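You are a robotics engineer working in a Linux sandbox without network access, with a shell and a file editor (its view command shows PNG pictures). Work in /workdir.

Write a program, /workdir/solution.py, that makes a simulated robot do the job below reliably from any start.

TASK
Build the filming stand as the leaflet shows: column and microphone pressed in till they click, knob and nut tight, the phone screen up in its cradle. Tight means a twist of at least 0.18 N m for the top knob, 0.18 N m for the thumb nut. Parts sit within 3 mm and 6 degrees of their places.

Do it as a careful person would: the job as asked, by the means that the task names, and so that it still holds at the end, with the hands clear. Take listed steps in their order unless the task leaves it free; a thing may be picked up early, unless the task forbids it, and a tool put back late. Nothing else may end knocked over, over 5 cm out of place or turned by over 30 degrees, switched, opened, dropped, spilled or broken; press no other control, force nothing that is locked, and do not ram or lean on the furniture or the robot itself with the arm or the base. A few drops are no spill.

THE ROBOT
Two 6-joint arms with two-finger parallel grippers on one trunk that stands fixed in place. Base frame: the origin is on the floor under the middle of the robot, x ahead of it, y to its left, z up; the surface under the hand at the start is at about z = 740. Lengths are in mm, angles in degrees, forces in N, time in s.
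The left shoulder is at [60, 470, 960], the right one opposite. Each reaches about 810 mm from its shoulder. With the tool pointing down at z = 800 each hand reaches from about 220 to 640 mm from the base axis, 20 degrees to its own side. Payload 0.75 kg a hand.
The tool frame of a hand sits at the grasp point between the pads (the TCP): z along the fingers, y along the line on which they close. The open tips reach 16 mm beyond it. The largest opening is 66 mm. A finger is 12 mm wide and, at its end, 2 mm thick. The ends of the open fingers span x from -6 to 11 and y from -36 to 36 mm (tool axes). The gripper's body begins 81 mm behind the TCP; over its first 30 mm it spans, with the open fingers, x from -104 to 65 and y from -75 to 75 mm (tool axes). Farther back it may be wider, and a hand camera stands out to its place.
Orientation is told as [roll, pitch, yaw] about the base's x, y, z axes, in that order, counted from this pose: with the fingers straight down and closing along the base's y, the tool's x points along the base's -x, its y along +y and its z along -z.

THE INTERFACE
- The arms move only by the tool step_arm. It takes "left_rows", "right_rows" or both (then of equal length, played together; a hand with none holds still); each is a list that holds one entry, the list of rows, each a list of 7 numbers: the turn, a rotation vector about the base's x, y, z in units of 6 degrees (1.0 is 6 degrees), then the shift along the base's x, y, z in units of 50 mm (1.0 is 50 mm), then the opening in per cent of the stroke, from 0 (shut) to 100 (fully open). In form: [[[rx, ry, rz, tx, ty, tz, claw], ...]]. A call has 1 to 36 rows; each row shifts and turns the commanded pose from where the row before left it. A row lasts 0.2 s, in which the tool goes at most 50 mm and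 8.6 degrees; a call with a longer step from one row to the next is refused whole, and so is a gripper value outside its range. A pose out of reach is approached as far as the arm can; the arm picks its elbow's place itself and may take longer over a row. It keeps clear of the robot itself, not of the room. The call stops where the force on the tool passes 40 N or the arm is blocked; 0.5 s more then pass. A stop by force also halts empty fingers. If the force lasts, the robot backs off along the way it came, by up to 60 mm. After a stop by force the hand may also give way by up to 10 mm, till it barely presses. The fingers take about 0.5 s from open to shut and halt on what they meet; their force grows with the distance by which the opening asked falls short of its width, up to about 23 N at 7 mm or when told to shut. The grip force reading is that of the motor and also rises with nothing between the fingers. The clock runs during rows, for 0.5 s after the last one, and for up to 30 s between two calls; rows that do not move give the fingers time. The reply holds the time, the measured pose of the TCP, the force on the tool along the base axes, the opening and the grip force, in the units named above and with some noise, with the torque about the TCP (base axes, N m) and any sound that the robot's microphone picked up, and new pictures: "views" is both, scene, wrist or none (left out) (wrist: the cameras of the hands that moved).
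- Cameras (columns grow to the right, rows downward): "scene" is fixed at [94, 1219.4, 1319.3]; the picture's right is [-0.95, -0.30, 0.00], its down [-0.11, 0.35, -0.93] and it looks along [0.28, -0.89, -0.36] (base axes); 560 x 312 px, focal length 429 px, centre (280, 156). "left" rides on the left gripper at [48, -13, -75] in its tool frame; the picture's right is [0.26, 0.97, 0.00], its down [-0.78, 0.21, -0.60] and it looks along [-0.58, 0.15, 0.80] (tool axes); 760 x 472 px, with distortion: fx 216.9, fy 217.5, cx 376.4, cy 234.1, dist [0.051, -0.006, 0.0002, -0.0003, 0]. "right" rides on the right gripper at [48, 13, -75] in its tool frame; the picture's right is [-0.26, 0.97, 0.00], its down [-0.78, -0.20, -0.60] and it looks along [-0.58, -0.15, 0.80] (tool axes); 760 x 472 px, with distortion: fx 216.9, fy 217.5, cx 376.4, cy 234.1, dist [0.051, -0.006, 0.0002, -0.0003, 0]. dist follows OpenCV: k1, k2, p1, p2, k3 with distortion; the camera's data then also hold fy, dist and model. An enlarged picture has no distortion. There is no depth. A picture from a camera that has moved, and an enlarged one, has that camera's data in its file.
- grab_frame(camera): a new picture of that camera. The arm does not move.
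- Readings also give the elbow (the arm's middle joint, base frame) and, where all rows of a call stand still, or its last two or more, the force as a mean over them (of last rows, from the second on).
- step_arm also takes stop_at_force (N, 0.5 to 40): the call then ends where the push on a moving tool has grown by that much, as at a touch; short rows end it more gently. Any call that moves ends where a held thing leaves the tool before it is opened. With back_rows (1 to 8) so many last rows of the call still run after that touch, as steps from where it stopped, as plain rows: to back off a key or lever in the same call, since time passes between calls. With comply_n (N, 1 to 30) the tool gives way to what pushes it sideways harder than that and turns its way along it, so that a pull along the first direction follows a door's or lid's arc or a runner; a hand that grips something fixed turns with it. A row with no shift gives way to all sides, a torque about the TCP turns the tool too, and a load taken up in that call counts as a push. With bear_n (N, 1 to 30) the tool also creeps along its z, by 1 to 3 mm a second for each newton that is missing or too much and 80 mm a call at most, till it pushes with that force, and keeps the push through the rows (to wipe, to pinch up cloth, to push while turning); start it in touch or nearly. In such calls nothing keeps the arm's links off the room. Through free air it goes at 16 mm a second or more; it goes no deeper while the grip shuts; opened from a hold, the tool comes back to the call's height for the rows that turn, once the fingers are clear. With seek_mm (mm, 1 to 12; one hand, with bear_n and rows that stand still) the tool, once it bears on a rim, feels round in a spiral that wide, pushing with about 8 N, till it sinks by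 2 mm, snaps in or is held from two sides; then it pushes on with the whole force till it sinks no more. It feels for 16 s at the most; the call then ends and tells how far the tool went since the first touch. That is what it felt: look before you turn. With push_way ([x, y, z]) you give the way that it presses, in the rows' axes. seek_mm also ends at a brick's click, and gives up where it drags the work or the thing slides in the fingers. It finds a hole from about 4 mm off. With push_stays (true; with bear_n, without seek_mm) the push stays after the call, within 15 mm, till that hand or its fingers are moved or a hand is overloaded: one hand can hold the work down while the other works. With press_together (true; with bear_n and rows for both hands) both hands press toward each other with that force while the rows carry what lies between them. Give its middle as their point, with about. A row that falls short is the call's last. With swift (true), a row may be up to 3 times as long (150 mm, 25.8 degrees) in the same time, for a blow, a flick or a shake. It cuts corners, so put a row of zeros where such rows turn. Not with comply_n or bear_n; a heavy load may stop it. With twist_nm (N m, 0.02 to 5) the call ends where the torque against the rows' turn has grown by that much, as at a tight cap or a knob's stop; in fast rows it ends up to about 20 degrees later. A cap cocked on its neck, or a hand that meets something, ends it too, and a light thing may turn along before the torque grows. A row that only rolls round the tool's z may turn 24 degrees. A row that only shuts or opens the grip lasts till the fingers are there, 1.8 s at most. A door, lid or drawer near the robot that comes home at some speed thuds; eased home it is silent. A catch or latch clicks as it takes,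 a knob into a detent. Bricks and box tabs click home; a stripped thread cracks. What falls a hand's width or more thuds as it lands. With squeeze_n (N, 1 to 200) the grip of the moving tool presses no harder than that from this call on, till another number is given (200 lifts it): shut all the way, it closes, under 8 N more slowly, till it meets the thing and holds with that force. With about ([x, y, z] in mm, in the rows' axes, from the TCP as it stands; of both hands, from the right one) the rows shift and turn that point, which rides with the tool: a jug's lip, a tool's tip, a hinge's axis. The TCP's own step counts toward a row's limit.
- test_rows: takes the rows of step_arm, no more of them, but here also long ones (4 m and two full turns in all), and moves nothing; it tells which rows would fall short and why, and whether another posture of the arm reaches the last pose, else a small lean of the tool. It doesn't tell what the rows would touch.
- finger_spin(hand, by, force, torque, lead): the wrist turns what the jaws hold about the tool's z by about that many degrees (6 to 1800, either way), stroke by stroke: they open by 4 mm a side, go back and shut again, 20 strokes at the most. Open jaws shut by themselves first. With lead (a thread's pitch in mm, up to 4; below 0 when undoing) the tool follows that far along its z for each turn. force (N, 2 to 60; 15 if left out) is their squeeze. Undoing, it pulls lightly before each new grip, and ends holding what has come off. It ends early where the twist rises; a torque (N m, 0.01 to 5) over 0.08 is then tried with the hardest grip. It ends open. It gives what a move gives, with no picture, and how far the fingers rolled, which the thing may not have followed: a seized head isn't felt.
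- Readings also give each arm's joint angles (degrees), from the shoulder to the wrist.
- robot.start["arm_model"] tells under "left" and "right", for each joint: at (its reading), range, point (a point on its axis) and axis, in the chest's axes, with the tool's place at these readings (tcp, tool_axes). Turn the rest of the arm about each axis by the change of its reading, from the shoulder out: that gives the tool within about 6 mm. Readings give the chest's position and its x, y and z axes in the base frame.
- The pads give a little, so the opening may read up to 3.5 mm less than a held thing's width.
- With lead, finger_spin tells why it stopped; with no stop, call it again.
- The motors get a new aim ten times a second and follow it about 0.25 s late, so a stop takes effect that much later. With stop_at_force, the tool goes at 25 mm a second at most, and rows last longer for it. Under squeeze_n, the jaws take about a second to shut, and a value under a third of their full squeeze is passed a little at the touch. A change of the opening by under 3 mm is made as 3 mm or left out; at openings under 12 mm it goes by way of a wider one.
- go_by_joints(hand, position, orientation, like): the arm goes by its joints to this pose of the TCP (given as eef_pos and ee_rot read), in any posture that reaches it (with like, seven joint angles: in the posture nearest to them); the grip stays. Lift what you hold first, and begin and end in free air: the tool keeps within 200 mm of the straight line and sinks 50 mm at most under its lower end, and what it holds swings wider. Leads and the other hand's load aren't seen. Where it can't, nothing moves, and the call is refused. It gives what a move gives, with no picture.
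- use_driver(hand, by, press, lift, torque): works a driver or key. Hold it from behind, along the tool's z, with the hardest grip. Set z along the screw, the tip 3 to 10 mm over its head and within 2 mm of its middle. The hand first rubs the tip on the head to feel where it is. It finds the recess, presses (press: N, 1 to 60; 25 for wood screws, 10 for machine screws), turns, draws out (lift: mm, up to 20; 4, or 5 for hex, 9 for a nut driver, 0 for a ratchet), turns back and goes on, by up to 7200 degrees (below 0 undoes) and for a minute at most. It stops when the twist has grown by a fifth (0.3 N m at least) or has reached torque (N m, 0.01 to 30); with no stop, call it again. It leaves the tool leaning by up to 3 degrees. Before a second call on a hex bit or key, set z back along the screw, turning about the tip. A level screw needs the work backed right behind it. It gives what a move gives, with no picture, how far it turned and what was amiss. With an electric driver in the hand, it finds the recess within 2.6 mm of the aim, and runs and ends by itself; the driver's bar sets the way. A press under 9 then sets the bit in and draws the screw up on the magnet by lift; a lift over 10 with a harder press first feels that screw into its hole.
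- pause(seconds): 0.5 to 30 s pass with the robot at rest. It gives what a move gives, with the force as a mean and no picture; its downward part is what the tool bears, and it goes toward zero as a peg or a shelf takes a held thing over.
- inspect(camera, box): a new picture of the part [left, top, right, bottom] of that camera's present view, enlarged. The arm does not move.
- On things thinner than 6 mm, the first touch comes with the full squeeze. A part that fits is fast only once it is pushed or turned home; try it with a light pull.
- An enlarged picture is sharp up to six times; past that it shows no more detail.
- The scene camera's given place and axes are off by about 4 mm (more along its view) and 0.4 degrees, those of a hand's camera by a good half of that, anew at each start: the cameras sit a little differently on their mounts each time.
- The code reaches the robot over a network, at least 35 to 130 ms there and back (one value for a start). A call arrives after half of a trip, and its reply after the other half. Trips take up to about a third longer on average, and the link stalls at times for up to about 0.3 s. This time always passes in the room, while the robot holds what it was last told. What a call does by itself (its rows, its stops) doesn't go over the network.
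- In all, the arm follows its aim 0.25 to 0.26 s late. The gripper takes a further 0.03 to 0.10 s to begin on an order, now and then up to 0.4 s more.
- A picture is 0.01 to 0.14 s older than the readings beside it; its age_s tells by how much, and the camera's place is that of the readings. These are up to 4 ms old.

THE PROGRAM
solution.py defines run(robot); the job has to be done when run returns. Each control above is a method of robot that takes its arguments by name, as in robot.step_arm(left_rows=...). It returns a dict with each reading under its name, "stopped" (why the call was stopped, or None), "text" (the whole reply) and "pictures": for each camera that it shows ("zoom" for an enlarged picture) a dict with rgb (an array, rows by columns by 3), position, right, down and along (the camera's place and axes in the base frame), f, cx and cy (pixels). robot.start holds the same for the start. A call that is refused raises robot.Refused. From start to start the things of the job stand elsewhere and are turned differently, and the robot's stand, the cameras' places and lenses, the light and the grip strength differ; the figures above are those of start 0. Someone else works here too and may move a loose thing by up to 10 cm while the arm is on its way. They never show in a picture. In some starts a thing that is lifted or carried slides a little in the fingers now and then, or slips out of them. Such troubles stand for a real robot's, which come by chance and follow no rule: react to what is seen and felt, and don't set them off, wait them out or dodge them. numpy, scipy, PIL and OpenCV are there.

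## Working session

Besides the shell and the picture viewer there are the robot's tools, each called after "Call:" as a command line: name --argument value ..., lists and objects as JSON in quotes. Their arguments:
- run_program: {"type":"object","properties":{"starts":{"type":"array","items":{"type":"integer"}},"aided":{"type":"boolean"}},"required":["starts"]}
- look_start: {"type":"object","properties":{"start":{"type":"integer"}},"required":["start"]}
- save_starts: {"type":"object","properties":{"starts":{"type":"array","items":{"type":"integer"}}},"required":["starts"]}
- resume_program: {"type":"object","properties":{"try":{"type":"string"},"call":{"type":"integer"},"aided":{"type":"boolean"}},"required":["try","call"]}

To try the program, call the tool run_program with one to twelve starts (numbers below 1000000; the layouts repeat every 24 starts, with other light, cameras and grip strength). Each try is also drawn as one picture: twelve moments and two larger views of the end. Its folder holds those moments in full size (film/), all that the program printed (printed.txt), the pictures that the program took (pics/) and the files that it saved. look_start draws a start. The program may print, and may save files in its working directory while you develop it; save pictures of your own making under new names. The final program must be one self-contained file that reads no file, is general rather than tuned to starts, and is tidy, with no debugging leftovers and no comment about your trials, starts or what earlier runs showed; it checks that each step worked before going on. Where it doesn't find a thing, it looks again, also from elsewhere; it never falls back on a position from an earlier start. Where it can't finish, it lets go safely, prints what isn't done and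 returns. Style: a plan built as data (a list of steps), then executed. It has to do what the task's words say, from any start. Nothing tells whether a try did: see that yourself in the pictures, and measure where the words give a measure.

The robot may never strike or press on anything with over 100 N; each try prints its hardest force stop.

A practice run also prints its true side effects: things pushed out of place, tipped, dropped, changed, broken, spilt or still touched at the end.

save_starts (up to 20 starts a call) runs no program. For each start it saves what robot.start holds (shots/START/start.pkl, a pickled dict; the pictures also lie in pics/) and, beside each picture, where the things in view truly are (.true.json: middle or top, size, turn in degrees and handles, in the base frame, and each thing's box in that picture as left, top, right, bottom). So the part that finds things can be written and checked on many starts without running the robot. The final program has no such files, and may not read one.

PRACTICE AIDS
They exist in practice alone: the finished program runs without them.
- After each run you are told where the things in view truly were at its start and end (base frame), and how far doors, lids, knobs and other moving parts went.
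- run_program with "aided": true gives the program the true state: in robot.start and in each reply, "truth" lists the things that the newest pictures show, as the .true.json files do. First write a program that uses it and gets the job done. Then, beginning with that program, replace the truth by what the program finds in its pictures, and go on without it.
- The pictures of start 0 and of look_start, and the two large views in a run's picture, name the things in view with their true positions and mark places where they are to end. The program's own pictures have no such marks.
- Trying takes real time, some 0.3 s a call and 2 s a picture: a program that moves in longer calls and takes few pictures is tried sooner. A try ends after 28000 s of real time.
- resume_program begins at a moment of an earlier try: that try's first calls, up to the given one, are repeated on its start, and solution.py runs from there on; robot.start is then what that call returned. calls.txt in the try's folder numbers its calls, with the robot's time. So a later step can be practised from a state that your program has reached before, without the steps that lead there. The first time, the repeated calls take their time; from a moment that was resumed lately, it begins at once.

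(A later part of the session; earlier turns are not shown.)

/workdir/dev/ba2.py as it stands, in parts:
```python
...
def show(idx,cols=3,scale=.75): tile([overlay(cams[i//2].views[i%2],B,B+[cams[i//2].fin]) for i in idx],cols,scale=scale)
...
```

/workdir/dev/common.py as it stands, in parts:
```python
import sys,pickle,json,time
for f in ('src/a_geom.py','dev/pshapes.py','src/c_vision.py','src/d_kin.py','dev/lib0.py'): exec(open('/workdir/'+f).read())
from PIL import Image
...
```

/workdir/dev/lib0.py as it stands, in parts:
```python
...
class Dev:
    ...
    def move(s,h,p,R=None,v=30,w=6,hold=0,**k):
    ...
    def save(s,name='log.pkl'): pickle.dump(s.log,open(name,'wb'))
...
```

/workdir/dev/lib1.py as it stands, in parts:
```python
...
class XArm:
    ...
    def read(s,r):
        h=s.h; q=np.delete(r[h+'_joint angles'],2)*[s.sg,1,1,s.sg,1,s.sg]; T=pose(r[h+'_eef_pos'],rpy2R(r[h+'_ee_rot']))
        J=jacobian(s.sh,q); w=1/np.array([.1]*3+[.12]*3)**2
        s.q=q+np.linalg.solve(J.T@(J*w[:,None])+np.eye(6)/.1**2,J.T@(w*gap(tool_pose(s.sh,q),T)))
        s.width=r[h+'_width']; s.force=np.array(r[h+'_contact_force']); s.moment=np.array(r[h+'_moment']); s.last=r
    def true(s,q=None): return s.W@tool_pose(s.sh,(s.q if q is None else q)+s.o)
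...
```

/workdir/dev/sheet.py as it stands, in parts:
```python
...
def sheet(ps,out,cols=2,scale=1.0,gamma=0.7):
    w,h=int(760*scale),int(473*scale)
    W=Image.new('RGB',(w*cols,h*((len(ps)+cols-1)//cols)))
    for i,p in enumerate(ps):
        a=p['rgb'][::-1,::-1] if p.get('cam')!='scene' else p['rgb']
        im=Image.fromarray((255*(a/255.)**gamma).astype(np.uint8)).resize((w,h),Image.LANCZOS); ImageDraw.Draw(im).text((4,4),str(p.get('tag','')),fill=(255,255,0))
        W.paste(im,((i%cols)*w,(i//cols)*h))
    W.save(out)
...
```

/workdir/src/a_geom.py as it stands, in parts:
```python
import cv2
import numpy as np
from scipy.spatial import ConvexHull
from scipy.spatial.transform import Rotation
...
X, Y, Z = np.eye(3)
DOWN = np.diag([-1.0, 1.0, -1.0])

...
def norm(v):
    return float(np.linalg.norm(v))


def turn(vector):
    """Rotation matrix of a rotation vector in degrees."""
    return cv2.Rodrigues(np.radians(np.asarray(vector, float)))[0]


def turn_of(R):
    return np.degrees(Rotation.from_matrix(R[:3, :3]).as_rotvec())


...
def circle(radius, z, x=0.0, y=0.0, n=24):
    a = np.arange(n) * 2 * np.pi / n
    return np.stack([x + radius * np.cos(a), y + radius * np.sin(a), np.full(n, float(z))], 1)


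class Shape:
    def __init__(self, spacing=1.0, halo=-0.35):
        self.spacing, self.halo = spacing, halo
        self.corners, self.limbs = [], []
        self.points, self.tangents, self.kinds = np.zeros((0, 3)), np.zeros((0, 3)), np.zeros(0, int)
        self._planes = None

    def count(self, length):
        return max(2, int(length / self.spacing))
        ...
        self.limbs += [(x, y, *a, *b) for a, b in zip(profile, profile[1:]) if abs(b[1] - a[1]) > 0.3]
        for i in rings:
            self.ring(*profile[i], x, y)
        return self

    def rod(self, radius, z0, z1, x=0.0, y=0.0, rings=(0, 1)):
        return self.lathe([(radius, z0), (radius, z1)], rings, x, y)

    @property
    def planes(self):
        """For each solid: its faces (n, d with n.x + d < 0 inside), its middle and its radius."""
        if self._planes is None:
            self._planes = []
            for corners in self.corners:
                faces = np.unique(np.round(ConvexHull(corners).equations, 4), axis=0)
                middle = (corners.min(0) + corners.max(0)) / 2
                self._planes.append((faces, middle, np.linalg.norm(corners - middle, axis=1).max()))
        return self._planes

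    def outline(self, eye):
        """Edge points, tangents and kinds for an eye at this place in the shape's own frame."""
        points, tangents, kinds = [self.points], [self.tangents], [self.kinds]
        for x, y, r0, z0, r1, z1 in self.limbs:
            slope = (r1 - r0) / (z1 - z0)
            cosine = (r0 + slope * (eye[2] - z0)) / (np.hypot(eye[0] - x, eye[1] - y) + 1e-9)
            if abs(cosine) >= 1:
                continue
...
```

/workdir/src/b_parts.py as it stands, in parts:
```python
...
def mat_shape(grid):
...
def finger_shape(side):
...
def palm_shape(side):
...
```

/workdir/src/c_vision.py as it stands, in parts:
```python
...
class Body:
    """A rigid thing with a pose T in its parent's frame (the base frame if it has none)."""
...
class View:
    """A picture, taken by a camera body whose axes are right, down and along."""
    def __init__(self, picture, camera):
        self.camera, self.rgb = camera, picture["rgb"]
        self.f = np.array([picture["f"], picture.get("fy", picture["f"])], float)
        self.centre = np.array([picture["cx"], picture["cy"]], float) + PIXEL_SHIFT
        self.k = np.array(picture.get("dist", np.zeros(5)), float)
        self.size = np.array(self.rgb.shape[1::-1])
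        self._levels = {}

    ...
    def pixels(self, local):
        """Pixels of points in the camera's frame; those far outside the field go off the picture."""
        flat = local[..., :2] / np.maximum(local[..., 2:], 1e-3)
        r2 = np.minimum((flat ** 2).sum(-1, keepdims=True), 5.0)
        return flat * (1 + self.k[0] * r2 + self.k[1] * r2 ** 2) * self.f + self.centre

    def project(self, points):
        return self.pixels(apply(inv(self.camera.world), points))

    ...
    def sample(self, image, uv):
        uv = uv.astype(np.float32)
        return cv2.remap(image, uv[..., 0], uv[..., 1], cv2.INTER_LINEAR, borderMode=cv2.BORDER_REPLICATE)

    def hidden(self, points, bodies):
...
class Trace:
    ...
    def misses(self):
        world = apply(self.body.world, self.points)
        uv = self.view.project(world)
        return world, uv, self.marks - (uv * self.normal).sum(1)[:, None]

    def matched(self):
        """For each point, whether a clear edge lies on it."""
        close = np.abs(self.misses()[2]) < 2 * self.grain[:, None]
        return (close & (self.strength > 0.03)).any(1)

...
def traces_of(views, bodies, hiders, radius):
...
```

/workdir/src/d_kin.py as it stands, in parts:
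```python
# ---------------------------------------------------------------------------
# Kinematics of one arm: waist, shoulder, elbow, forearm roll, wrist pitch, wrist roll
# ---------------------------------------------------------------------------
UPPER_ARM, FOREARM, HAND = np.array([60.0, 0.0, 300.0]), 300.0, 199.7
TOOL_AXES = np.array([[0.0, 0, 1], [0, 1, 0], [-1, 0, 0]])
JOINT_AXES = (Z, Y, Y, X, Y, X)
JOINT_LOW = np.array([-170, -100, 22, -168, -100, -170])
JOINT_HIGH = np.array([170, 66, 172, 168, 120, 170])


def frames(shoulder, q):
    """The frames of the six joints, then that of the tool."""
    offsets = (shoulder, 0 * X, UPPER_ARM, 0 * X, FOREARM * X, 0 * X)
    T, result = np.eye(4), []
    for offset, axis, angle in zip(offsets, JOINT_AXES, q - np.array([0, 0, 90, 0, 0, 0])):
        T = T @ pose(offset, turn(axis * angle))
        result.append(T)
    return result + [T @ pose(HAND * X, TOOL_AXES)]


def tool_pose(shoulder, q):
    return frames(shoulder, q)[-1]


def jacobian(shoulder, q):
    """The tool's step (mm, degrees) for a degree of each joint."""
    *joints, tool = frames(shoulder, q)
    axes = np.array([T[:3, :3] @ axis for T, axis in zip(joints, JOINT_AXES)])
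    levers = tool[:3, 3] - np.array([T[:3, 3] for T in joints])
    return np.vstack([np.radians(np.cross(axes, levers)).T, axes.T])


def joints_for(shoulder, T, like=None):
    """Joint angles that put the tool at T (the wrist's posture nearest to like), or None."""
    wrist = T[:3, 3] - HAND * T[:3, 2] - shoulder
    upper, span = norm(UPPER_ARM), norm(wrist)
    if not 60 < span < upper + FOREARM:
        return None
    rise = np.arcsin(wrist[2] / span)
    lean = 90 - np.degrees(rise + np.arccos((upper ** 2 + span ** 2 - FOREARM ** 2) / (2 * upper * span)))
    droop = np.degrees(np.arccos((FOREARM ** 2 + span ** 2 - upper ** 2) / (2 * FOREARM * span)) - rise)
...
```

View /workdir/dev/sheet.png

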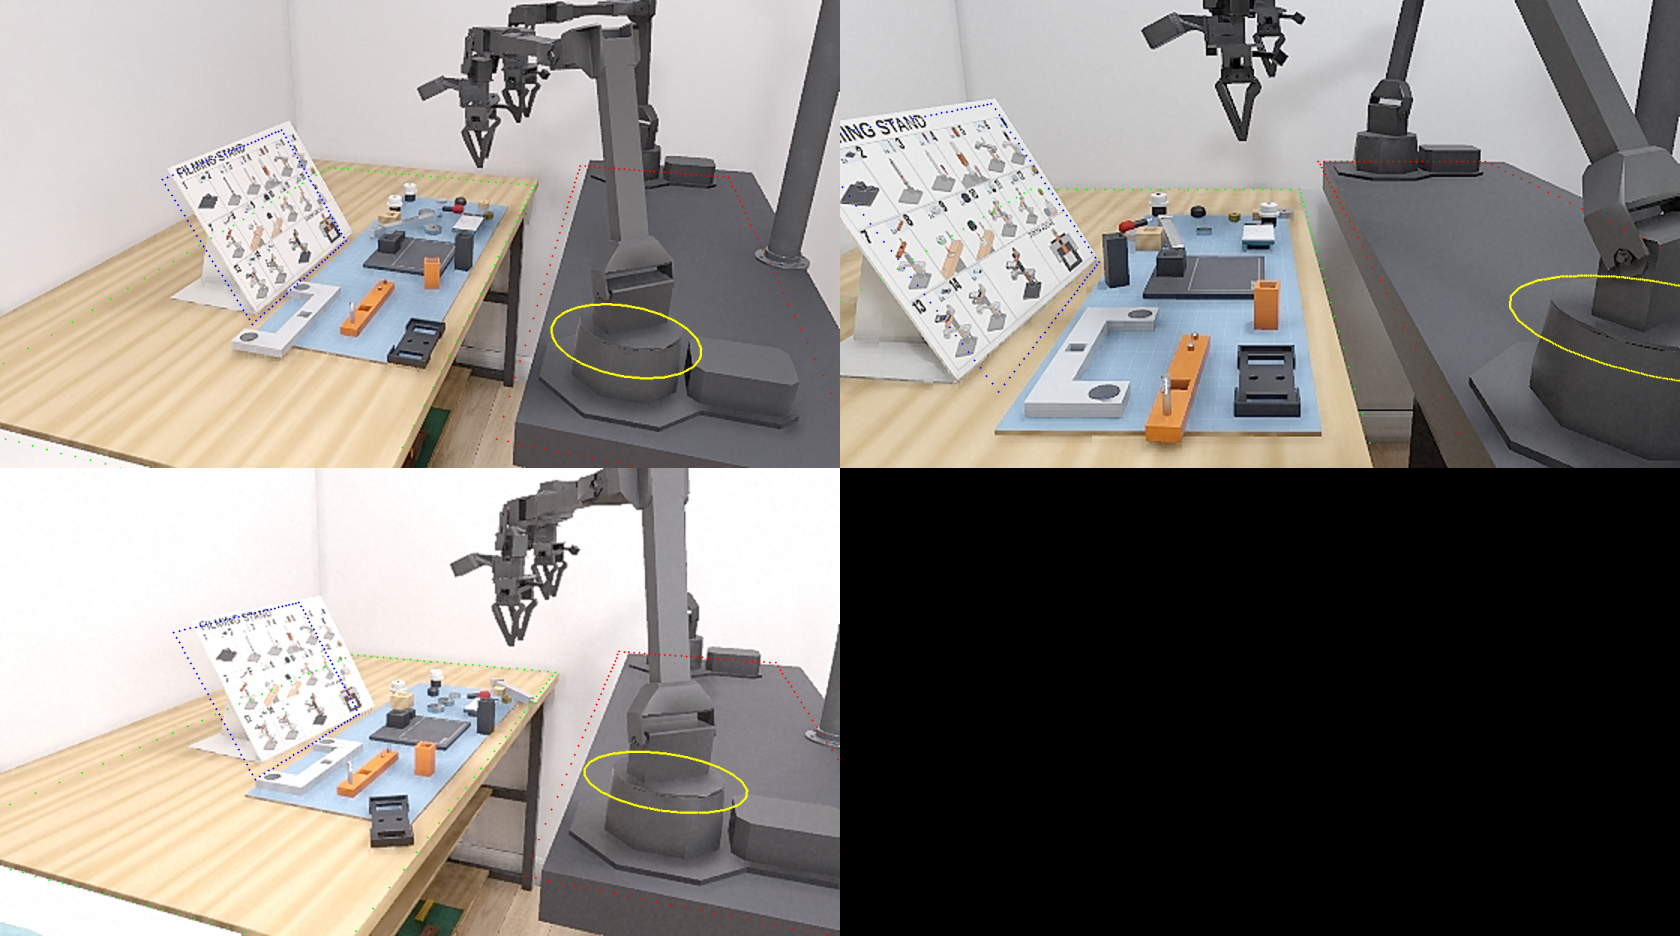

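```bash
cd /workdir && mkdir -p old && cp -r src old/src1 && python3 - <<'EOF'
s=open('src/a_geom.py').read()
i=s.index('def turn_of'); j=s.index('# ---------------------------------------------------------------------------\n# Shapes')
s=s[:i]+'''def turn_of(T):
    return np.degrees(Rotation.from_matrix(T[..., :3, :3]).as_rotvec())


def pose(p=(0, 0, 0), R=None):
    T = np.eye(4)
    T[:3, 3] = p
    if R is not None:
        T[:3, :3] = R[:3, :3]
    return T


def spin(axis, angles):
    """Poses turned about axis 0, 1 or 2 by one angle or by each of many."""
    i, j = (axis + 1) % 3, (axis + 2) % 3
    T = np.zeros(np.shape(angles) + (4, 4))
    T[..., axis, axis] = T[..., 3, 3] = 1
    T[..., i, i] = T[..., j, j] = np.cos(np.radians(angles))
    T[..., j, i] = np.sin(np.radians(angles))
    T[..., i, j] = -T[..., j, i]
    return T


def inv(T):
    result = T.copy()
    result[..., :3, :3] = np.swapaxes(T[..., :3, :3], -1, -2)
    result[..., :3, 3] = -(T[..., :3, :3] * T[..., :3, 3:]).sum(-2)
    return result


def apply(T, points):
    """One point or many, carried by one pose or by each of many."""
    points = np.asarray(points, float)
    place = T[..., :3, 3] if points.ndim == 1 else T[..., None, :3, 3]
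    return points @ np.swapaxes(T[..., :3, :3], -1, -2) + place


def shifted(T, by):
    result = T + np.zeros(np.shape(by)[:-1] + (4, 4))
    result[..., :3, 3] += by
    return result


def nudged(T, step):
    """T shifted by step[:3] and turned about its own origin by step[3:] (outer axes)."""
    return pose(T[:3, 3] + step[:3], turn(step[3:]) @ T[:3, :3])


def gap(A, B):
    """The step that nudges A into B."""
    return np.concatenate([B[..., :3, 3] - A[..., :3, 3], turn_of(B @ inv(A))], -1)


def between(A, B, count):
    """So many poses on the straight way from A to B, B included."""
    step = gap(A, B)
    return np.array([nudged(A, step * (i + 1) / count) for i in range(count)])


def yaw_of(T):
    return float(np.degrees(np.arctan2(T[1, 0] - T[0, 1], T[0, 0] + T[1, 1])))


def tilt_of(T):
    return float(np.degrees(np.arccos(np.clip(T[2, 2], -1, 1))))


def wrap(angle, period=360.0):
    return (angle + period / 2) % period - period / 2


def aimed(azimuth, tilt):
    """The tool leaning from straight down toward an azimuth, its camera underneath."""
    return spin(2, azimuth) @ spin(1, -np.asarray(tilt, float)) @ DOWN


'''+s[j:]
s=s.replace("DOWN = np.diag([-1.0, 1.0, -1.0])","DOWN = np.diag([-1.0, 1.0, -1.0, 1.0])")
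s=s.replace('''        self._planes = None

''','''
''').replace('''    @property
    def planes(self):
        """For each solid: its faces (n, d with n.x + d < 0 inside), its middle and its radius."""
        if self._planes is None:
            self._planes = []
            for corners in self.corners:
                faces = np.unique(np.round(ConvexHull(corners).equations, 4), axis=0)
                middle = (corners.min(0) + corners.max(0)) / 2
                self._planes.append((faces, middle, np.linalg.norm(corners - middle, axis=1).max()))
        return self._planes
''','''    @cached_property
    def planes(self):
        """For each solid: its faces (n, d with n.x + d < 0 inside), its middle and its radius."""
        result = []
        for corners in self.corners:
            faces = np.unique(np.round(ConvexHull(corners).equations, 4), axis=0)
            middle = (corners.min(0) + corners.max(0)) / 2
            result.append((faces, middle, np.linalg.norm(corners - middle, axis=1).max()))
        return result

    @cached_property
    def hull(self):
        corners = np.vstack(self.corners)
        return corners[ConvexHull(corners).vertices]

    @cache
    def skin(self, spacing):
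        """Points all over the surface, about so far apart, the corners among them."""
        points = [self.hull]
        for corners in self.corners:
            for a, b, c in corners[ConvexHull(corners).simplices]:
                n = int(2 * max(norm(a - b), norm(b - c), norm(c - a)) / spacing) + 1
                points.append([(i * a + j * b + (n - i - j) * c) / n for i in range(n + 1) for j in range(n + 1 - i)])
        points, kept = np.vstack(points), []
        tree, covered = cKDTree(points), np.zeros(len(points), bool)
        for i in range(len(points)):
            if not covered[i] or (i < len(self.hull) < 20):
                kept.append(i)
                covered[tree.query_ball_point(points[i], 0.8 * spacing)] = True
        return points[kept]
''')
s=s.replace("import cv2\n","from functools import cache, cached_property\n\nimport cv2\n").replace("import ConvexHull","import ConvexHull, cKDTree")
open('src/a_geom.py','w').write(s)

s=open('src/c_vision.py').read()
s=s.replace(" + PIXEL_SHIFT","")
open('src/c_vision.py','w').write(s)

open('src/d_kin.py','w').write('''# ---------------------------------------------------------------------------
# Kinematics of one arm, from its shoulder: waist, shoulder, elbow, forearm roll, wrist pitch, wrist roll
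# ---------------------------------------------------------------------------
UPPER_ARM, FOREARM, HAND = np.array([60.0, 0.0, 300.0]), 300.0, 199.7
JOINT_AXES, JOINT_OFFSETS = (2, 1, 1, 0, 1, 0), (0 * X, 0 * X, UPPER_ARM, 0 * X, FOREARM * X, 0 * X)
TOOL = pose(HAND * X, spin(1, 90))
JOINT_LOW = np.array([-120, -80, 26, -165, -90, -167])
JOINT_HIGH = np.array([120, 66, 168, 165, 108, 167])


def frames(q):
    """The frames of the six joints, then that of the tool, for one posture or many."""
    angles = np.asarray(q, float) - (0, 0, 90, 0, 0, 0)
    T, result = np.eye(4), []
    for i, (axis, offset) in enumerate(zip(JOINT_AXES, JOINT_OFFSETS)):
        T = T @ shifted(spin(axis, angles[..., i]), offset)
        result.append(T)
    return result + [T @ TOOL]


def tool_pose(q):
    return frames(q)[-1]


def jacobian(q):
    """The tool's step (mm, degrees) for a degree of each joint."""
    *joints, tool = frames(q)
    axes = np.array([T[:3, axis] for T, axis in zip(joints, JOINT_AXES)])
    levers = tool[:3, 3] - np.array([T[:3, 3] for T in joints])
    return np.vstack([np.radians(np.cross(axes, levers)).T, axes.T])


def joints_for(T, like=None):
    """Joint angles that put the tool at T (NaN out of reach), the wrist's posture nearest to like."""
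    wrist = T[..., :3, 3] - HAND * T[..., :3, 2]
    upper, span = norm(UPPER_ARM), np.linalg.norm(wrist, axis=-1)
    span = np.where((span > 60) & (span < upper + FOREARM), span, np.nan)
    rise = np.arcsin(wrist[..., 2] / span)
    lean = 90 - np.degrees(rise + np.arccos((upper ** 2 + span ** 2 - FOREARM ** 2) / (2 * upper * span)))
    droop = np.degrees(np.arccos((FOREARM ** 2 + span ** 2 - upper ** 2) / (2 * FOREARM * span)) - rise)
    waist = np.degrees(np.arctan2(wrist[..., 1], wrist[..., 0]))
    shoulder = lean - np.degrees(np.arctan2(UPPER_ARM[0], UPPER_ARM[2]))
    W = spin(1, -droop) @ spin(2, -waist) @ T @ spin(1, -90)
    roll, pitch, twirl = np.degrees([np.arctan2(W[..., 1, 0], -W[..., 2, 0]), np.arccos(W[..., 0, 0].clip(-1, 1)),
                                     np.arctan2(W[..., 0, 1], W[..., 0, 2])])
    q = np.stack([waist, shoulder, droop + 90 - shoulder, roll, pitch, twirl], -1)
    flipped = np.stack([waist, shoulder, q[..., 2], wrap(roll + 180), -pitch, wrap(twirl + 180)], -1)
    if like is None:
        flip = (np.abs(roll) > 125) & (leeway(flipped) > 0) | (leeway(q) < 0)
    else:
        flip = np.abs(flipped - like)[..., 3:].sum(-1) < np.abs(q - like)[..., 3:].sum(-1)
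    return np.where(flip[..., None], flipped, q)


def leeway(q):
    """How many degrees the joints keep from their limits (below 0 beyond them or out of reach)."""
    return np.nan_to_num(np.minimum(q - JOINT_LOW, JOINT_HIGH - q).min(-1), nan=-99.0)
''')
EOF
python3 - <<'EOF'
import time,pickle
for f in('a_geom','b_parts','c_vision','d_kin'): exec(open(f'/workdir/src/{f}.py').read())
np.set_printoptions(precision=3,suppress=True,linewidth=200)
q=np.random.uniform(JOINT_LOW,JOINT_HIGH,(20000,6)); t=time.time(); T=tool_pose(q); print(time.time()-t); t=time.time(); r=joints_for(T,q); print(time.time()-t,np.nanmedian(np.abs(r-q)),(np.abs(r-q).max(1)<1e-4).mean())
print(joints_for(T[0],q[0]),q[0],apply(T[:2],X).shape,apply(T[:2],np.eye(3)).shape,apply(T[0],np.zeros((5,7,3))).shape)
t=time.time()
for k,s in SHAPES.items(): print(k,len(s.skin(7)),end='; ')
print(len(finger_shape(1).skin(7)),len(palm_shape(1).skin(13)),time.time()-t)
for s in range(0,14,3):
    S=pickle.load(open(f'/workdir/shots/{s}/start.pkl','rb'))
    for h,sg in(('right',1),('left',-1)):
        m=S['arm_model'][h]; q=np.delete(m['at'],2)*[sg,1,1,sg,1,sg]; sh=np.array(S['chest position'])+m['point'][1]
        T=pose(np.array(m['tcp'])+S['chest position'],np.array(m['tool_axes']).T); p=S['pictures'][h]
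        C=pose(p['position'],np.array([p['right'],p['down'],p['along']]).T)
        print(s,h,sh,gap(pose(sh)@tool_pose(q),T),gap(pose(sh)@tool_pose(q),pose(T[:3,3],T.T)),(inv(T)@C)[:3,3],p['f'],p['cx'],p['cy'],p['dist'])
EOF
```

```text
0.015349388122558594
0.006382465362548828 1.4210854715202004e-14 0.8155
[-102.055   26.689   79.308  117.158   78.57    33.853] [-102.055   26.689   79.308  117.158   78.57    33.853] (2, 3) (2, 3, 3) (5, 7, 3)
base 1458; column 472; microphone 95; short spacer 218; long spacer 251; yoke 956; boom 507; washer 55; weight 86; knob 78; nut 45; lamp 169; cradle 466; phone 370; column rest 197; microphone rest 68; 222 446 0.5987725257873535
0 right [  60. -470.  960.] [-0.215 -0.362  0.032 -0.005 -0.047 -0.042] [-0.215 -0.362  0.032 -0.002 -1.113 -0.035] [ 48.042  12.655 -75.12 ] 216.9 376.4 234.1 [ 0.051 -0.006  0.    -0.     0.   ]
0 left [ 60. 470. 960.] [-0.199  0.289  0.12   0.001 -0.045  0.039] [-0.199  0.289  0.12  -0.001 -0.968  0.033] [ 47.463 -12.486 -74.81 ] 216.9 376.4 234.1 [ 0.051 -0.006  0.    -0.     0.   ]
3 right [  59.8 -469.9  960.1] [-0.309 -0.252 -0.209 -0.003 -0.042 -0.05 ] [-0.309 -0.252 -0.209 -0.002 -1.131 -0.047] [ 47.697  12.301 -75.227] 216.9 376.4 234.1 [ 0.051 -0.006  0.    -0.     0.   ]
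3 left [ 59.8 470.1 960.1] [-0.071  0.314  0.264 -0.002 -0.044  0.052] [-0.071  0.314  0.264 -0.005 -1.19   0.043] [ 47.291 -12.523 -74.831] 216.9 376.4 234.1 [ 0.051 -0.006  0.    -0.     0.   ]
6 right [  60.1 -470.   959.9] [-0.185 -0.33   0.036  0.009 -0.05  -0.042] [-0.185 -0.33   0.036  0.011 -1.115 -0.037] [ 47.962  12.272 -75.369] 216.9 376.4 234.1 [ 0.051 -0.006  0.    -0.     0.   ]
6 left [ 60.1 470.  959.9] [-0.205  0.331  0.027  0.001 -0.042  0.047] [-0.205  0.331  0.027 -0.001 -1.291  0.04 ] [ 47.787 -12.314 -75.037] 216.9 376.4 234.1 [ 0.051 -0.006  0.    -0.     0.   ]
9 right [  60.  -469.9  959.8] [-0.254 -0.323  0.075  0.001 -0.049 -0.046] [-0.254 -0.323  0.075  0.005 -1.298 -0.04 ] [ 47.367  12.212 -75.318] 216.9 376.4 234.1 [ 0.051 -0.006  0.    -0.     0.   ]
9 left [ 60.  470.1 959.8] [-0.082  0.398  0.131  0.003 -0.05   0.054] [-0.082  0.398  0.131 -0.001 -1.27   0.046] [ 47.843 -12.861 -75.176] 216.9 376.4 234.1 [ 0.051 -0.006  0.    -0.     0.   ]
12 right [  59.8 -469.8  960.1] [-0.396 -0.107  0.081 -0.005 -0.043 -0.045] [-0.396 -0.107  0.081 -0.003 -1.716 -0.04 ] [ 47.27   11.947 -74.995] 216.9 376.4 234.1 [ 0.051 -0.006  0.    -0.     0.   ]
12 left [ 59.8 470.2 960.1] [-0.114  0.249  0.238 -0.006 -0.049  0.044] [-0.114  0.249  0.238 -0.009 -1.258  0.035] [ 47.821 -12.914 -74.981] 216.9 376.4 234.1 [ 0.051 -0.006  0.    -0.     0.   ]
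```

```bash
cd /workdir && cat > src/e_arm.py <<'EOF'
# ---------------------------------------------------------------------------
# One arm: its readings, its calibration, its camera and its soft joints
# ---------------------------------------------------------------------------
class Trouble(Exception):
    """Something did not go as planned; the step may be tried again."""


def camera_pose(picture):
    axes = np.array([picture["right"], picture["down"], picture["along"]]).T
    return pose(picture["position"], Rotation.from_matrix(axes).as_matrix())


def orientation(angles):
    return pose(R=Rotation.from_euler("xyz", angles, degrees=True).as_matrix()) @ DOWN


class Arm:
    STROKE = 66.0
    STIFFNESS = np.radians([70, 265, 227, 10.4, 37.1, 10.4])
    # Standard deviations of the calibration's unknowns: the shoulder's pose, the joints' zeros, the camera's mount
    DOUBT = np.array([25, 25, 4, 0.7, 0.7, 3, 1.5, 0.7, 0.7, 3, 1.5, 4, 2, 2, 2, 0.25, 0.25, 0.25])

    def __init__(self, robot, side, pair):
        self.robot, self.side, self.pair = robot, side, pair
        pair.append(self)
        self.sign = 1 if side == "right" else -1
        self.signs = np.array([self.sign, 1, 1, self.sign, 1, self.sign])
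        model, chest = robot.start["arm_model"][side], np.array(robot.start["chest position"])
        self.shoulder = pose(chest + model["point"][1])
        tool = pose(chest + model["tcp"], Rotation.from_matrix(np.array(model["tool_axes"]).T).as_matrix())
        self.told_mount = inv(tool) @ camera_pose(robot.start["pictures"][side])
        self.lens = View(robot.start["pictures"][side], None)
        self.hand = Body("hand", palm_shape(self.sign))
        self.camera = Body("camera", None, self.told_mount, self.hand)
        self.fingers = [Body("finger", finger_shape(s), parent=self.hand) for s in (-1, 1)]
        self.links = [Body("upper arm", UPPER_ARM_SHAPE), Body("forearm", FOREARM_SHAPE)]
        self.told_root, self.errors, self.fixes = self.shoulder, np.zeros(18), []
        self.root, self.trim, self.spread = self.shoulder, np.eye(4), np.diag(self.DOUBT ** 2)
        self.held = None
        # For each joint: how far its aim must lie from where it is to be, as a middle and half a dead band
        self.lag = np.array([[0, -1.2, -0.5, 0, -0.2, 0], [0.15, 0.8, 0.45, 0.35, 0.3, 0.3]]).T
        self.lag_spread = np.array([np.diag([s, s / 2]) ** 2 for s in (0.08, 0.25, 0.25, 0.15, 0.15, 0.15)])
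        self.read(robot.start)
        self.aim, self.opening = self.q + self.lag[:, 0], self.width

    @property
    def other(self):
        return next(arm for arm in self.pair if arm is not self)

    @property
    def bodies(self):
        return [self.hand, *self.fingers, *self.links] + ([self.held] if self.held else [])

    # Readings and calibration

    def read(self, reply):
        self.width, self.force = reply[self.side + "_width"], np.array(reply[self.side + "_contact_force"])
        self.q = np.delete(reply[self.side + "_joint angles"], 2) * self.signs
        self.refine(shifted(orientation(reply[self.side + "_ee_rot"]), reply[self.side + "_eef_pos"]), 0.1)

    def refine(self, tool, turn_noise):
        """Sharpens the joint readings by a reading of the tool's pose and moves the arm's bodies there."""
        J, weights = jacobian(self.q), 1 / np.array([0.07] * 3 + [turn_noise] * 3) ** 2
        miss = gap(self.shoulder @ tool_pose(self.q), tool)
        self.q = self.q + np.linalg.solve(J.T @ (J * weights[:, None]) + np.eye(6) / 0.2 ** 2, J.T @ (weights * miss))
        self.update()

    def update(self):
        chain = self.frames(self.q)
        self.links[0].T, self.links[1].T, self.hand.T = chain[1], chain[2], chain[-1]
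        for finger, s in zip(self.fingers, (-1, 1)):
            finger.T = pose(Y * s * self.width / 2)

    def frames(self, q):
        *joints, tool = frames(np.asarray(q) + self.errors[6:12])
        return [self.root @ T for T in joints + [tool @ self.trim]]

    def joints(self, T, like=None):
        """The readings at which the tool truly is at T."""
        zeros = self.errors[6:12]
        return joints_for(inv(self.root) @ T @ inv(self.trim), None if like is None else like + zeros) - zeros

    def camera_at(self, q, errors):
        return nudged(self.told_root, errors[:6]) @ tool_pose(q + errors[6:12]) @ nudged(self.told_mount, errors[12:])

    def camera_slopes(self, q):
        here = self.camera_at(q, self.errors)
        return np.stack([gap(here, self.camera_at(q, self.errors + 0.01 * step)) * 100 for step in np.eye(18)], -1)

    def camera_doubt(self):
        """The covariance of the camera's present pose."""
        slopes = self.camera_slopes(self.q)
        return slopes @ self.spread @ slopes.T + np.diag([0.4] * 3 + [0.12] * 3) ** 2

    def calibrate(self):
        """Finds the errors that explain where the camera was seen to be: fixes of readings, pose and covariance."""
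        for _ in range(4):
            H = np.diag(1 / self.DOUBT ** 2)
            g = -H @ self.errors
            if self.fixes:
                q, seen, spread = map(np.array, zip(*self.fixes))
                weights = np.linalg.inv(spread + np.diag([0.3] * 3 + [0.08] * 3) ** 2)
                slopes, miss = self.camera_slopes(q), gap(self.camera_at(q, self.errors), seen)
                weights /= 1 + np.einsum("ni,nij,nj->n", miss, weights, miss)[:, None, None] / 100 * (_ > 1)
                H = H + np.einsum("nia,nij,njb->ab", slopes, weights, slopes)
                g = g + np.einsum("nia,nij,nj->a", slopes, weights, miss)
            self.spread = np.linalg.inv(H)
            self.errors = self.errors + self.spread @ g
        self.root, self.camera.T = nudged(self.told_root, self.errors[:6]), nudged(self.told_mount, self.errors[12:])
        self.trim = np.eye(4)
        self.update()

    def keep_trim(self):
        """Takes the hand's pose, as a fit has left it, for true till the next long move."""
        self.trim = self.trim @ inv(self.frames(self.q)[-1]) @ self.hand.T

    # Pictures

    def picture(self, points=None):
        """The camera's whole view, or an enlarged one of these points."""
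        if points is None:
            picture = self.robot.grab_frame(camera=self.side)["pictures"][self.side]
        else:
            size = self.lens.size
            uv = self.lens.pixels(apply(inv(self.camera.world), points)).clip(0, size)
            half = size / 2 * np.clip((np.ptp(uv, axis=0) / size).max() + 0.03, 1 / 6, 0.95)
            middle = ((uv.min(0) + uv.max(0)) / 2).clip(half, size - half)
            box = [int(v) for v in (*(middle - half), *(middle + half))]
            picture = self.robot.inspect(camera=self.side, box=box)["pictures"]["zoom"]
        self.refine(camera_pose(picture) @ inv(self.told_mount), 0.02)
        return View(picture, self.camera)

    # Motion

    def call(self, method, **arguments):
        reply = getattr(self.robot, method)(**arguments)
        for arm in self.pair:
            arm.read(reply)
        return reply

    def sync(self):
        """Gives the arm an aim that is known, at which it stays where it is."""
        self.aim = self.q + self.lag[:, 0]
        T = self.shoulder @ tool_pose(self.aim)
        angles = Rotation.from_matrix((T @ DOWN)[:3, :3]).as_euler("xyz", degrees=True)
        try:
            self.call("go_by_joints", hand=self.side, position=T[:3, 3].tolist(), orientation=angles.tolist(),
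                      like=np.insert(self.q * self.signs, 2, 0).tolist())
        except self.robot.Refused:
            self.aim = self.q.copy()

    def send(self, aims, openings=None, **options):
        """Plays these joint aims, a row each; returns the reply's text."""
        poses = tool_pose(np.vstack([self.aim, aims]))
        openings = np.broadcast_to(self.opening if openings is None else openings, len(poses) - 1)
        rows, text = [], ""
        for step, opening in zip(gap(poses[:-1], poses[1:]), openings):
            n = int(max(norm(step[:3]) / 48, norm(step[3:]) / 8.3)) + 1
            rows += [[*(step[3:] / 6 / n).tolist(), *(step[:3] / 50 / n).tolist(),
                      float(np.clip(100 * opening / self.STROKE, 0, 100))]] * n
        self.opening = float(openings[-1])
        for start in range(0, len(rows), 36):
            reply = self.call("step_arm", **{self.side + "_rows": [rows[start:start + 36]]}, **options)
            text += reply["text"]
            if reply["stopped"]:
                self.aim = self.q.copy()
                self.sync()
                raise Trouble(f"the {self.side} arm was stopped ({reply['stopped']})")
        self.aim = np.array(aims[-1])
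        return text

    def aims_along(self, path):
        """The aims that draw the joints through these postures, and the way each joint goes last."""
        ways = np.clip(np.diff(np.vstack([self.q, path]), axis=0) / 0.04, -1, 1)
        return path + self.lag[:, 0] + ways * self.lag[:, 1], ways[-1]

    def follow(self, path, free=True, openings=None):
        """Goes through these postures, a row each. In free air the lag that is left is learnt."""
        start = self.q
        aims, way = self.aims_along(path)
        self.send(np.vstack([aims, aims[-1]]), None if openings is None else np.append(openings, openings[-1]))
        for j in range(6) if free else ():
            spread, row = self.lag_spread[j], np.array([1, way[j]])
            spread += np.diag([0.03, 0.015]) ** 2 * (1 + min(norm(self.q[1:3] - start[1:3]), 30))
            surprise = self.aim[j] - self.q[j] - row @ self.lag[j]
            if abs(way[j]) == 1 and abs(surprise) < 1.5:
                gain = spread @ row / (row @ spread @ row + (0.05 if j == 0 else 0.12) ** 2)
                self.lag[j] += gain * surprise
                self.lag[j, 1] = max(self.lag[j, 1], 0.05)
                spread -= np.outer(gain, row @ spread)

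    def line(self, goal, pace, start=None):
        """Postures on the straight way to a pose, at so many millimetres a row."""
        q = self.q if start is None else start
        here = self.frames(q)[-1]
        step = gap(here, goal)
        path = []
        for T in between(here, goal, int(max(norm(step[:3]) / pace, norm(step[3:]) / 5)) + 1):
            q = self.joints(T, q)
            path.append(q)
        return np.array(path)

    def glide(self, goal, pace=12.0, free=True):
        path = self.line(goal, pace)
        if leeway(path).min() < -4:
            raise Trouble(f"the {self.side} arm can't reach that far")
        self.follow(path, free)

    def push(self, q, force=0 * Z, torque=0 * Z):
        """How far beyond a posture the aim must lie for the tool to exert this force and torque."""
        J, R = jacobian(q + self.errors[6:12]), self.root[:3, :3]
        return (np.degrees(J[:3].T @ (force @ R)) / 1000 + J[3:].T @ (torque @ R)) / self.STIFFNESS

    def grip(self, opening):
        self.send([self.aim], opening)
EOF
cat > src/f_mat.py <<'EOF'
# ---------------------------------------------------------------------------
# Finding the mat, which gives the world its frame and the arms their calibration
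# ---------------------------------------------------------------------------
def tones(rgb):
    """Brightness, blueness and redness, as logarithms."""
    r, g, b = np.moveaxis(np.log(np.asarray(rgb, np.float32) + 12), -1, 0)
    return np.stack([(r + g + b) / 3, b - r, (r + b) / 2 - g], -1)


def mat_pixels(view):
    tone = tones(cv2.GaussianBlur(view.rgb, (0, 0), 1))
    return (tone[..., 1] > 0.24) & (tone[..., 1] < 1.0) & (np.abs(tone[..., 2]) < 0.09) & (tone[..., 0] > 3.9)


def align_with_mat(view, spread, hiders=()):
    """The step of the view's camera that lays the picture's blue pixels on the mat, and the share that they cover."""
    u, v = (a.ravel() for a in np.meshgrid(*(np.arange(2, n, 5) for n in view.size)))
    flat = cv2.undistortPoints(np.stack([(u - view.centre[0]) / view.f[0], (v - view.centre[1]) / view.f[1]], 1),
                               np.eye(3), view.k)[:, 0]
    start = view.camera.world
    rays = np.hstack([flat, np.ones((len(flat), 1))]) @ start[:3, :3].T
    ground = start[:3, 3] - rays * (start[2, 3] / np.minimum(rays[:, 2:], -0.02))
    keep = (np.abs(ground[:, :2]) < MAT_HALF + 250).all(1)
    keep[keep] = ~view.hidden(ground[keep], hiders)
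    rays, blue = rays[keep], mat_pixels(view)[v, u][keep]
    factor = np.linalg.cholesky(spread)

    def inside(x, softness):
        step = factor @ x
        turned, eye = rays @ turn(step[3:]).T, start[:3, 3] + step[:3]
        hit = eye[:2] - turned[:, :2] * (eye[2] / np.minimum(turned[:, 2:], -0.02))
        return 0.5 - 0.5 * np.tanh((np.abs(hit) - MAT_HALF).max(1) / softness)

    def cost(x, softness):
        chance = 0.01 + 0.65 * inside(x, softness)
        return -0.2 * np.log(np.where(blue, chance, 1 - chance)).sum() + x @ x / 2

    x = np.zeros(6)
    for softness in (30, 10, 4):
        x = minimize(cost, x, (softness,), "BFGS", options={"gtol": 0.05, "maxiter": 25}).x
    cover = inside(x, 2)
    return factor @ x, float((cover * blue).sum() / (cover.sum() + 20))


def mat_in_scene(picture):
    """The mat's pose in the robot's frame, roughly, from the fixed camera; None if it doesn't show."""
    view = View(picture, Body("camera", None, camera_pose(picture)))
    grid = np.stack(np.meshgrid(np.arange(150, 900, 5), np.arange(-800, 800, 5), [MAT_HEIGHT]), -1)[:, :, 0]
    uv = view.project(grid)
    blue = view.sample(mat_pixels(view).astype(np.float32), uv)
    score = cv2.blur(np.where(view.inside(uv), blue - 0.1, 0), (60, 160), borderType=cv2.BORDER_CONSTANT)
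    mat = pose(grid[np.unravel_index(score.argmax(), score.shape)])
    view.camera.T = inv(mat) @ camera_pose(picture)
    lever = np.vstack([np.radians(np.cross(Z, view.camera.place))[:, None], Z[:, None]])
    step, cover = align_with_mat(view, np.diag([30, 40, 2, 0.15, 0.15, 0.15]) ** 2 + 25 * lever @ lever.T)
    seen = camera_pose(picture) @ inv(nudged(view.camera.T, step))
    return pose((*seen[:2, 3], MAT_HEIGHT), spin(2, yaw_of(seen))) if cover > 0.2 else None
EOF
sed -i 's/^from scipy.spatial import ConvexHull, cKDTree/from scipy.optimize import minimize\nfrom scipy.spatial import ConvexHull, cKDTree/' src/a_geom.py
cat > dev/c2.py <<'EOF'
import sys,pickle,json,time,glob,os
for f in sorted(glob.glob('/workdir/src/*.py')): exec(compile(open(f).read(),f,'exec'))
from PIL import Image
def overlay(view,bodies,hiders,S=1,gamma=.7,flip=True):
    im=cv2.resize((255*(view.rgb/255.)**gamma).astype(np.uint8),None,fx=S,fy=S,interpolation=cv2.INTER_CUBIC)
    for t in traces_of([view],bodies,hiders,1):
        uv=t.misses()[1]
        for q,m in zip(uv,t.matched()): cv2.circle(im,(int(((q[0]+.5)*S-.5)*16),int(((q[1]+.5)*S-.5)*16)),14,(0,255,0) if m else (255,0,0),-1,cv2.LINE_AA,4)
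    return np.ascontiguousarray(im[::-1,::-1]) if flip else im
def tile(ims,cols,out='/workdir/dev/sheet.png',scale=1):
    h,w=max(i.shape[0] for i in ims),max(i.shape[1] for i in ims)
    W=np.zeros((h*((len(ims)+cols-1)//cols),w*cols,3),np.uint8)
    for i,im in enumerate(ims): W[(i//cols)*h:(i//cols)*h+im.shape[0],(i%cols)*w:(i%cols)*w+im.shape[1]]=im
    if scale!=1: W=cv2.resize(W,None,fx=scale,fy=scale,interpolation=cv2.INTER_AREA)
    Image.fromarray(W).save(out)
NAMES={'stand base':'base','square column':'column','microphone':'microphone','short spacer':'short spacer','long spacer':'long spacer','lamp yoke':'yoke','camera boom':'boom','thick washer':'washer','counterweight':'weight','top knob':'knob','thumb nut':'nut','spot lamp':'lamp','phone cradle':'cradle','phone':'phone'}
CENTRE={'base':(0,0,21),'column':(0,0,109),'microphone':(0,0,37),'short spacer':(0,0,27.5),'long spacer':(0,0,37.5),'yoke':(-29,0,8),'boom':(-20,0,28),'washer':(0,0,4.5),'weight':(0,0,6),'knob':(0,0,12),'nut':(0,0,8),'lamp':(0,0,23),'cradle':(0,0,7.5),'phone':(0,0,4.5)}
def truth_things(s):
    seen={}
    for c in ('scene','left','right'):
        for t in json.load(open(f'/workdir/shots/{s}/pics/000_{c}.true.json'))['things']: seen[(t['name'],tuple(t['centre']))]=t
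    return list(seen.values())
def true_mat(s):
    b=[t for t in truth_things(s) if t['name']=='stand base'][0]['centre']; return pose((b[0]+15,b[1],746))
def start_of(s): return pickle.load(open(f'/workdir/shots/{s}/start.pkl','rb'))
np.set_printoptions(precision=2,suppress=True,linewidth=200)
EOF
cat > dev/m1.py <<'EOF'
exec(open('dev/c2.py').read())
ims=[]
for s in range(14):
    S=start_of(s); t=time.time(); M=mat_in_scene(S['pictures']['scene']); print(s,gap(true_mat(s),M),'%.2f'%(time.time()-t),end=' | ')
    class R: start=S
    pair=[]; [Arm(R,h,pair) for h in('right','left')]
    for a in pair: a.told_root=inv(M)@a.shoulder; a.calibrate()
    for a in pair:
        v=View(S['pictures'][a.side],Body('c',None,a.camera.world)); t=time.time(); step,cover=align_with_mat(v,a.camera_doubt(),a.bodies[:3]+a.other.bodies); print(step,'%.2f %.2f'%(cover,time.time()-t),end=' ')
        v.camera.T=nudged(v.camera.T,step)
        if s%3==a.sign%3:
            im=overlay(v,[Body('m',mat_shape(False)),Body('b',SHAPES['base'],pose((-15,0,0)))],[]); m=mat_pixels(v)[::-1,::-1]; im[m]=im[m]*[.8,.8,1]; ims.append(im)
    print()
tile(ims[:9],3,scale=.7)
EOF
python3 dev/m1.py
```

```text
0 [  2.15 -36.14   0.     0.     0.    -0.48] 0.05 | [0. 0. 0. 0. 0. 0.] 0.00 0.02 [0. 0. 0. 0. 0. 0.] 0.00 0.02 
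1 [-6.23 -6.5   0.    0.    0.   -0.79] 0.06 | [0. 0. 0. 0. 0. 0.] 0.00 0.02 [0. 0. 0. 0. 0. 0.] 0.00 0.02 
2 [ 13.68 -30.54   0.     0.     0.     0.51] 0.04 | [0. 0. 0. 0. 0. 0.] 0.00 0.02 [0. 0. 0. 0. 0. 0.] 0.00 0.02 
3 [ 2.95 -7.94  0.    0.    0.    0.02] 0.05 | [0. 0. 0. 0. 0. 0.] 0.00 0.02 [0. 0. 0. 0. 0. 0.] 0.00 0.02 
4 [  5.17 -11.73   0.     0.     0.    -1.05] 0.05 | [0. 0. 0. 0. 0. 0.] 0.00 0.02 [0. 0. 0. 0. 0. 0.] 0.00 0.02 
5 [5.23 3.42 0.   0.   0.   0.79] 0.05 | [0. 0. 0. 0. 0. 0.] 0.00 0.02 [0. 0. 0. 0. 0. 0.] 0.00 0.02 
6 [ 11.05 -13.47   0.     0.     0.    -0.12] 0.06 | [0. 0. 0. 0. 0. 0.] 0.00 0.02 [0. 0. 0. 0. 0. 0.] 0.00 0.02 
7 [  5.39 -22.94   0.     0.     0.    -0.53] 0.04 | [0. 0. 0. 0. 0. 0.] 0.00 0.02 [0. 0. 0. 0. 0. 0.] 0.00 0.02 
8 [15.92  1.26  0.    0.    0.    1.19] 0.15 | [0. 0. 0. 0. 0. 0.] 0.00 0.02 [0. 0. 0. 0. 0. 0.] 0.00 0.02 
9 [ 1.8  -5.03  0.    0.    0.   -0.07] 0.21 | [0. 0. 0. 0. 0. 0.] 0.00 0.02 [0. 0. 0. 0. 0. 0.] 0.00 0.02 
10 [10.94 -4.86  0.    0.    0.    0.89] 0.07 | [0. 0. 0. 0. 0. 0.] 0.00 0.02 [0. 0. 0. 0. 0. 0.] 0.00 0.02 
11 [ 5.45  5.25  0.    0.    0.   -0.24] 0.06 | [0. 0. 0. 0. 0. 0.] 0.00 0.01 [0. 0. 0. 0. 0. 0.] 0.00 0.02 
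12 [  3.21 -28.34   0.     0.     0.    -0.45] 0.05 | [0. 0. 0. 0. 0. 0.] 0.00 0.01 [0. 0. 0. 0. 0. 0.] 0.00 0.02 
13 [  0.06 -21.01   0.     0.     0.     0.18] 0.04 | [0. 0. 0. 0. 0. 0.] 0.00 0.02 [0. 0. 0. 0. 0. 0.] 0.00 0.02 
```

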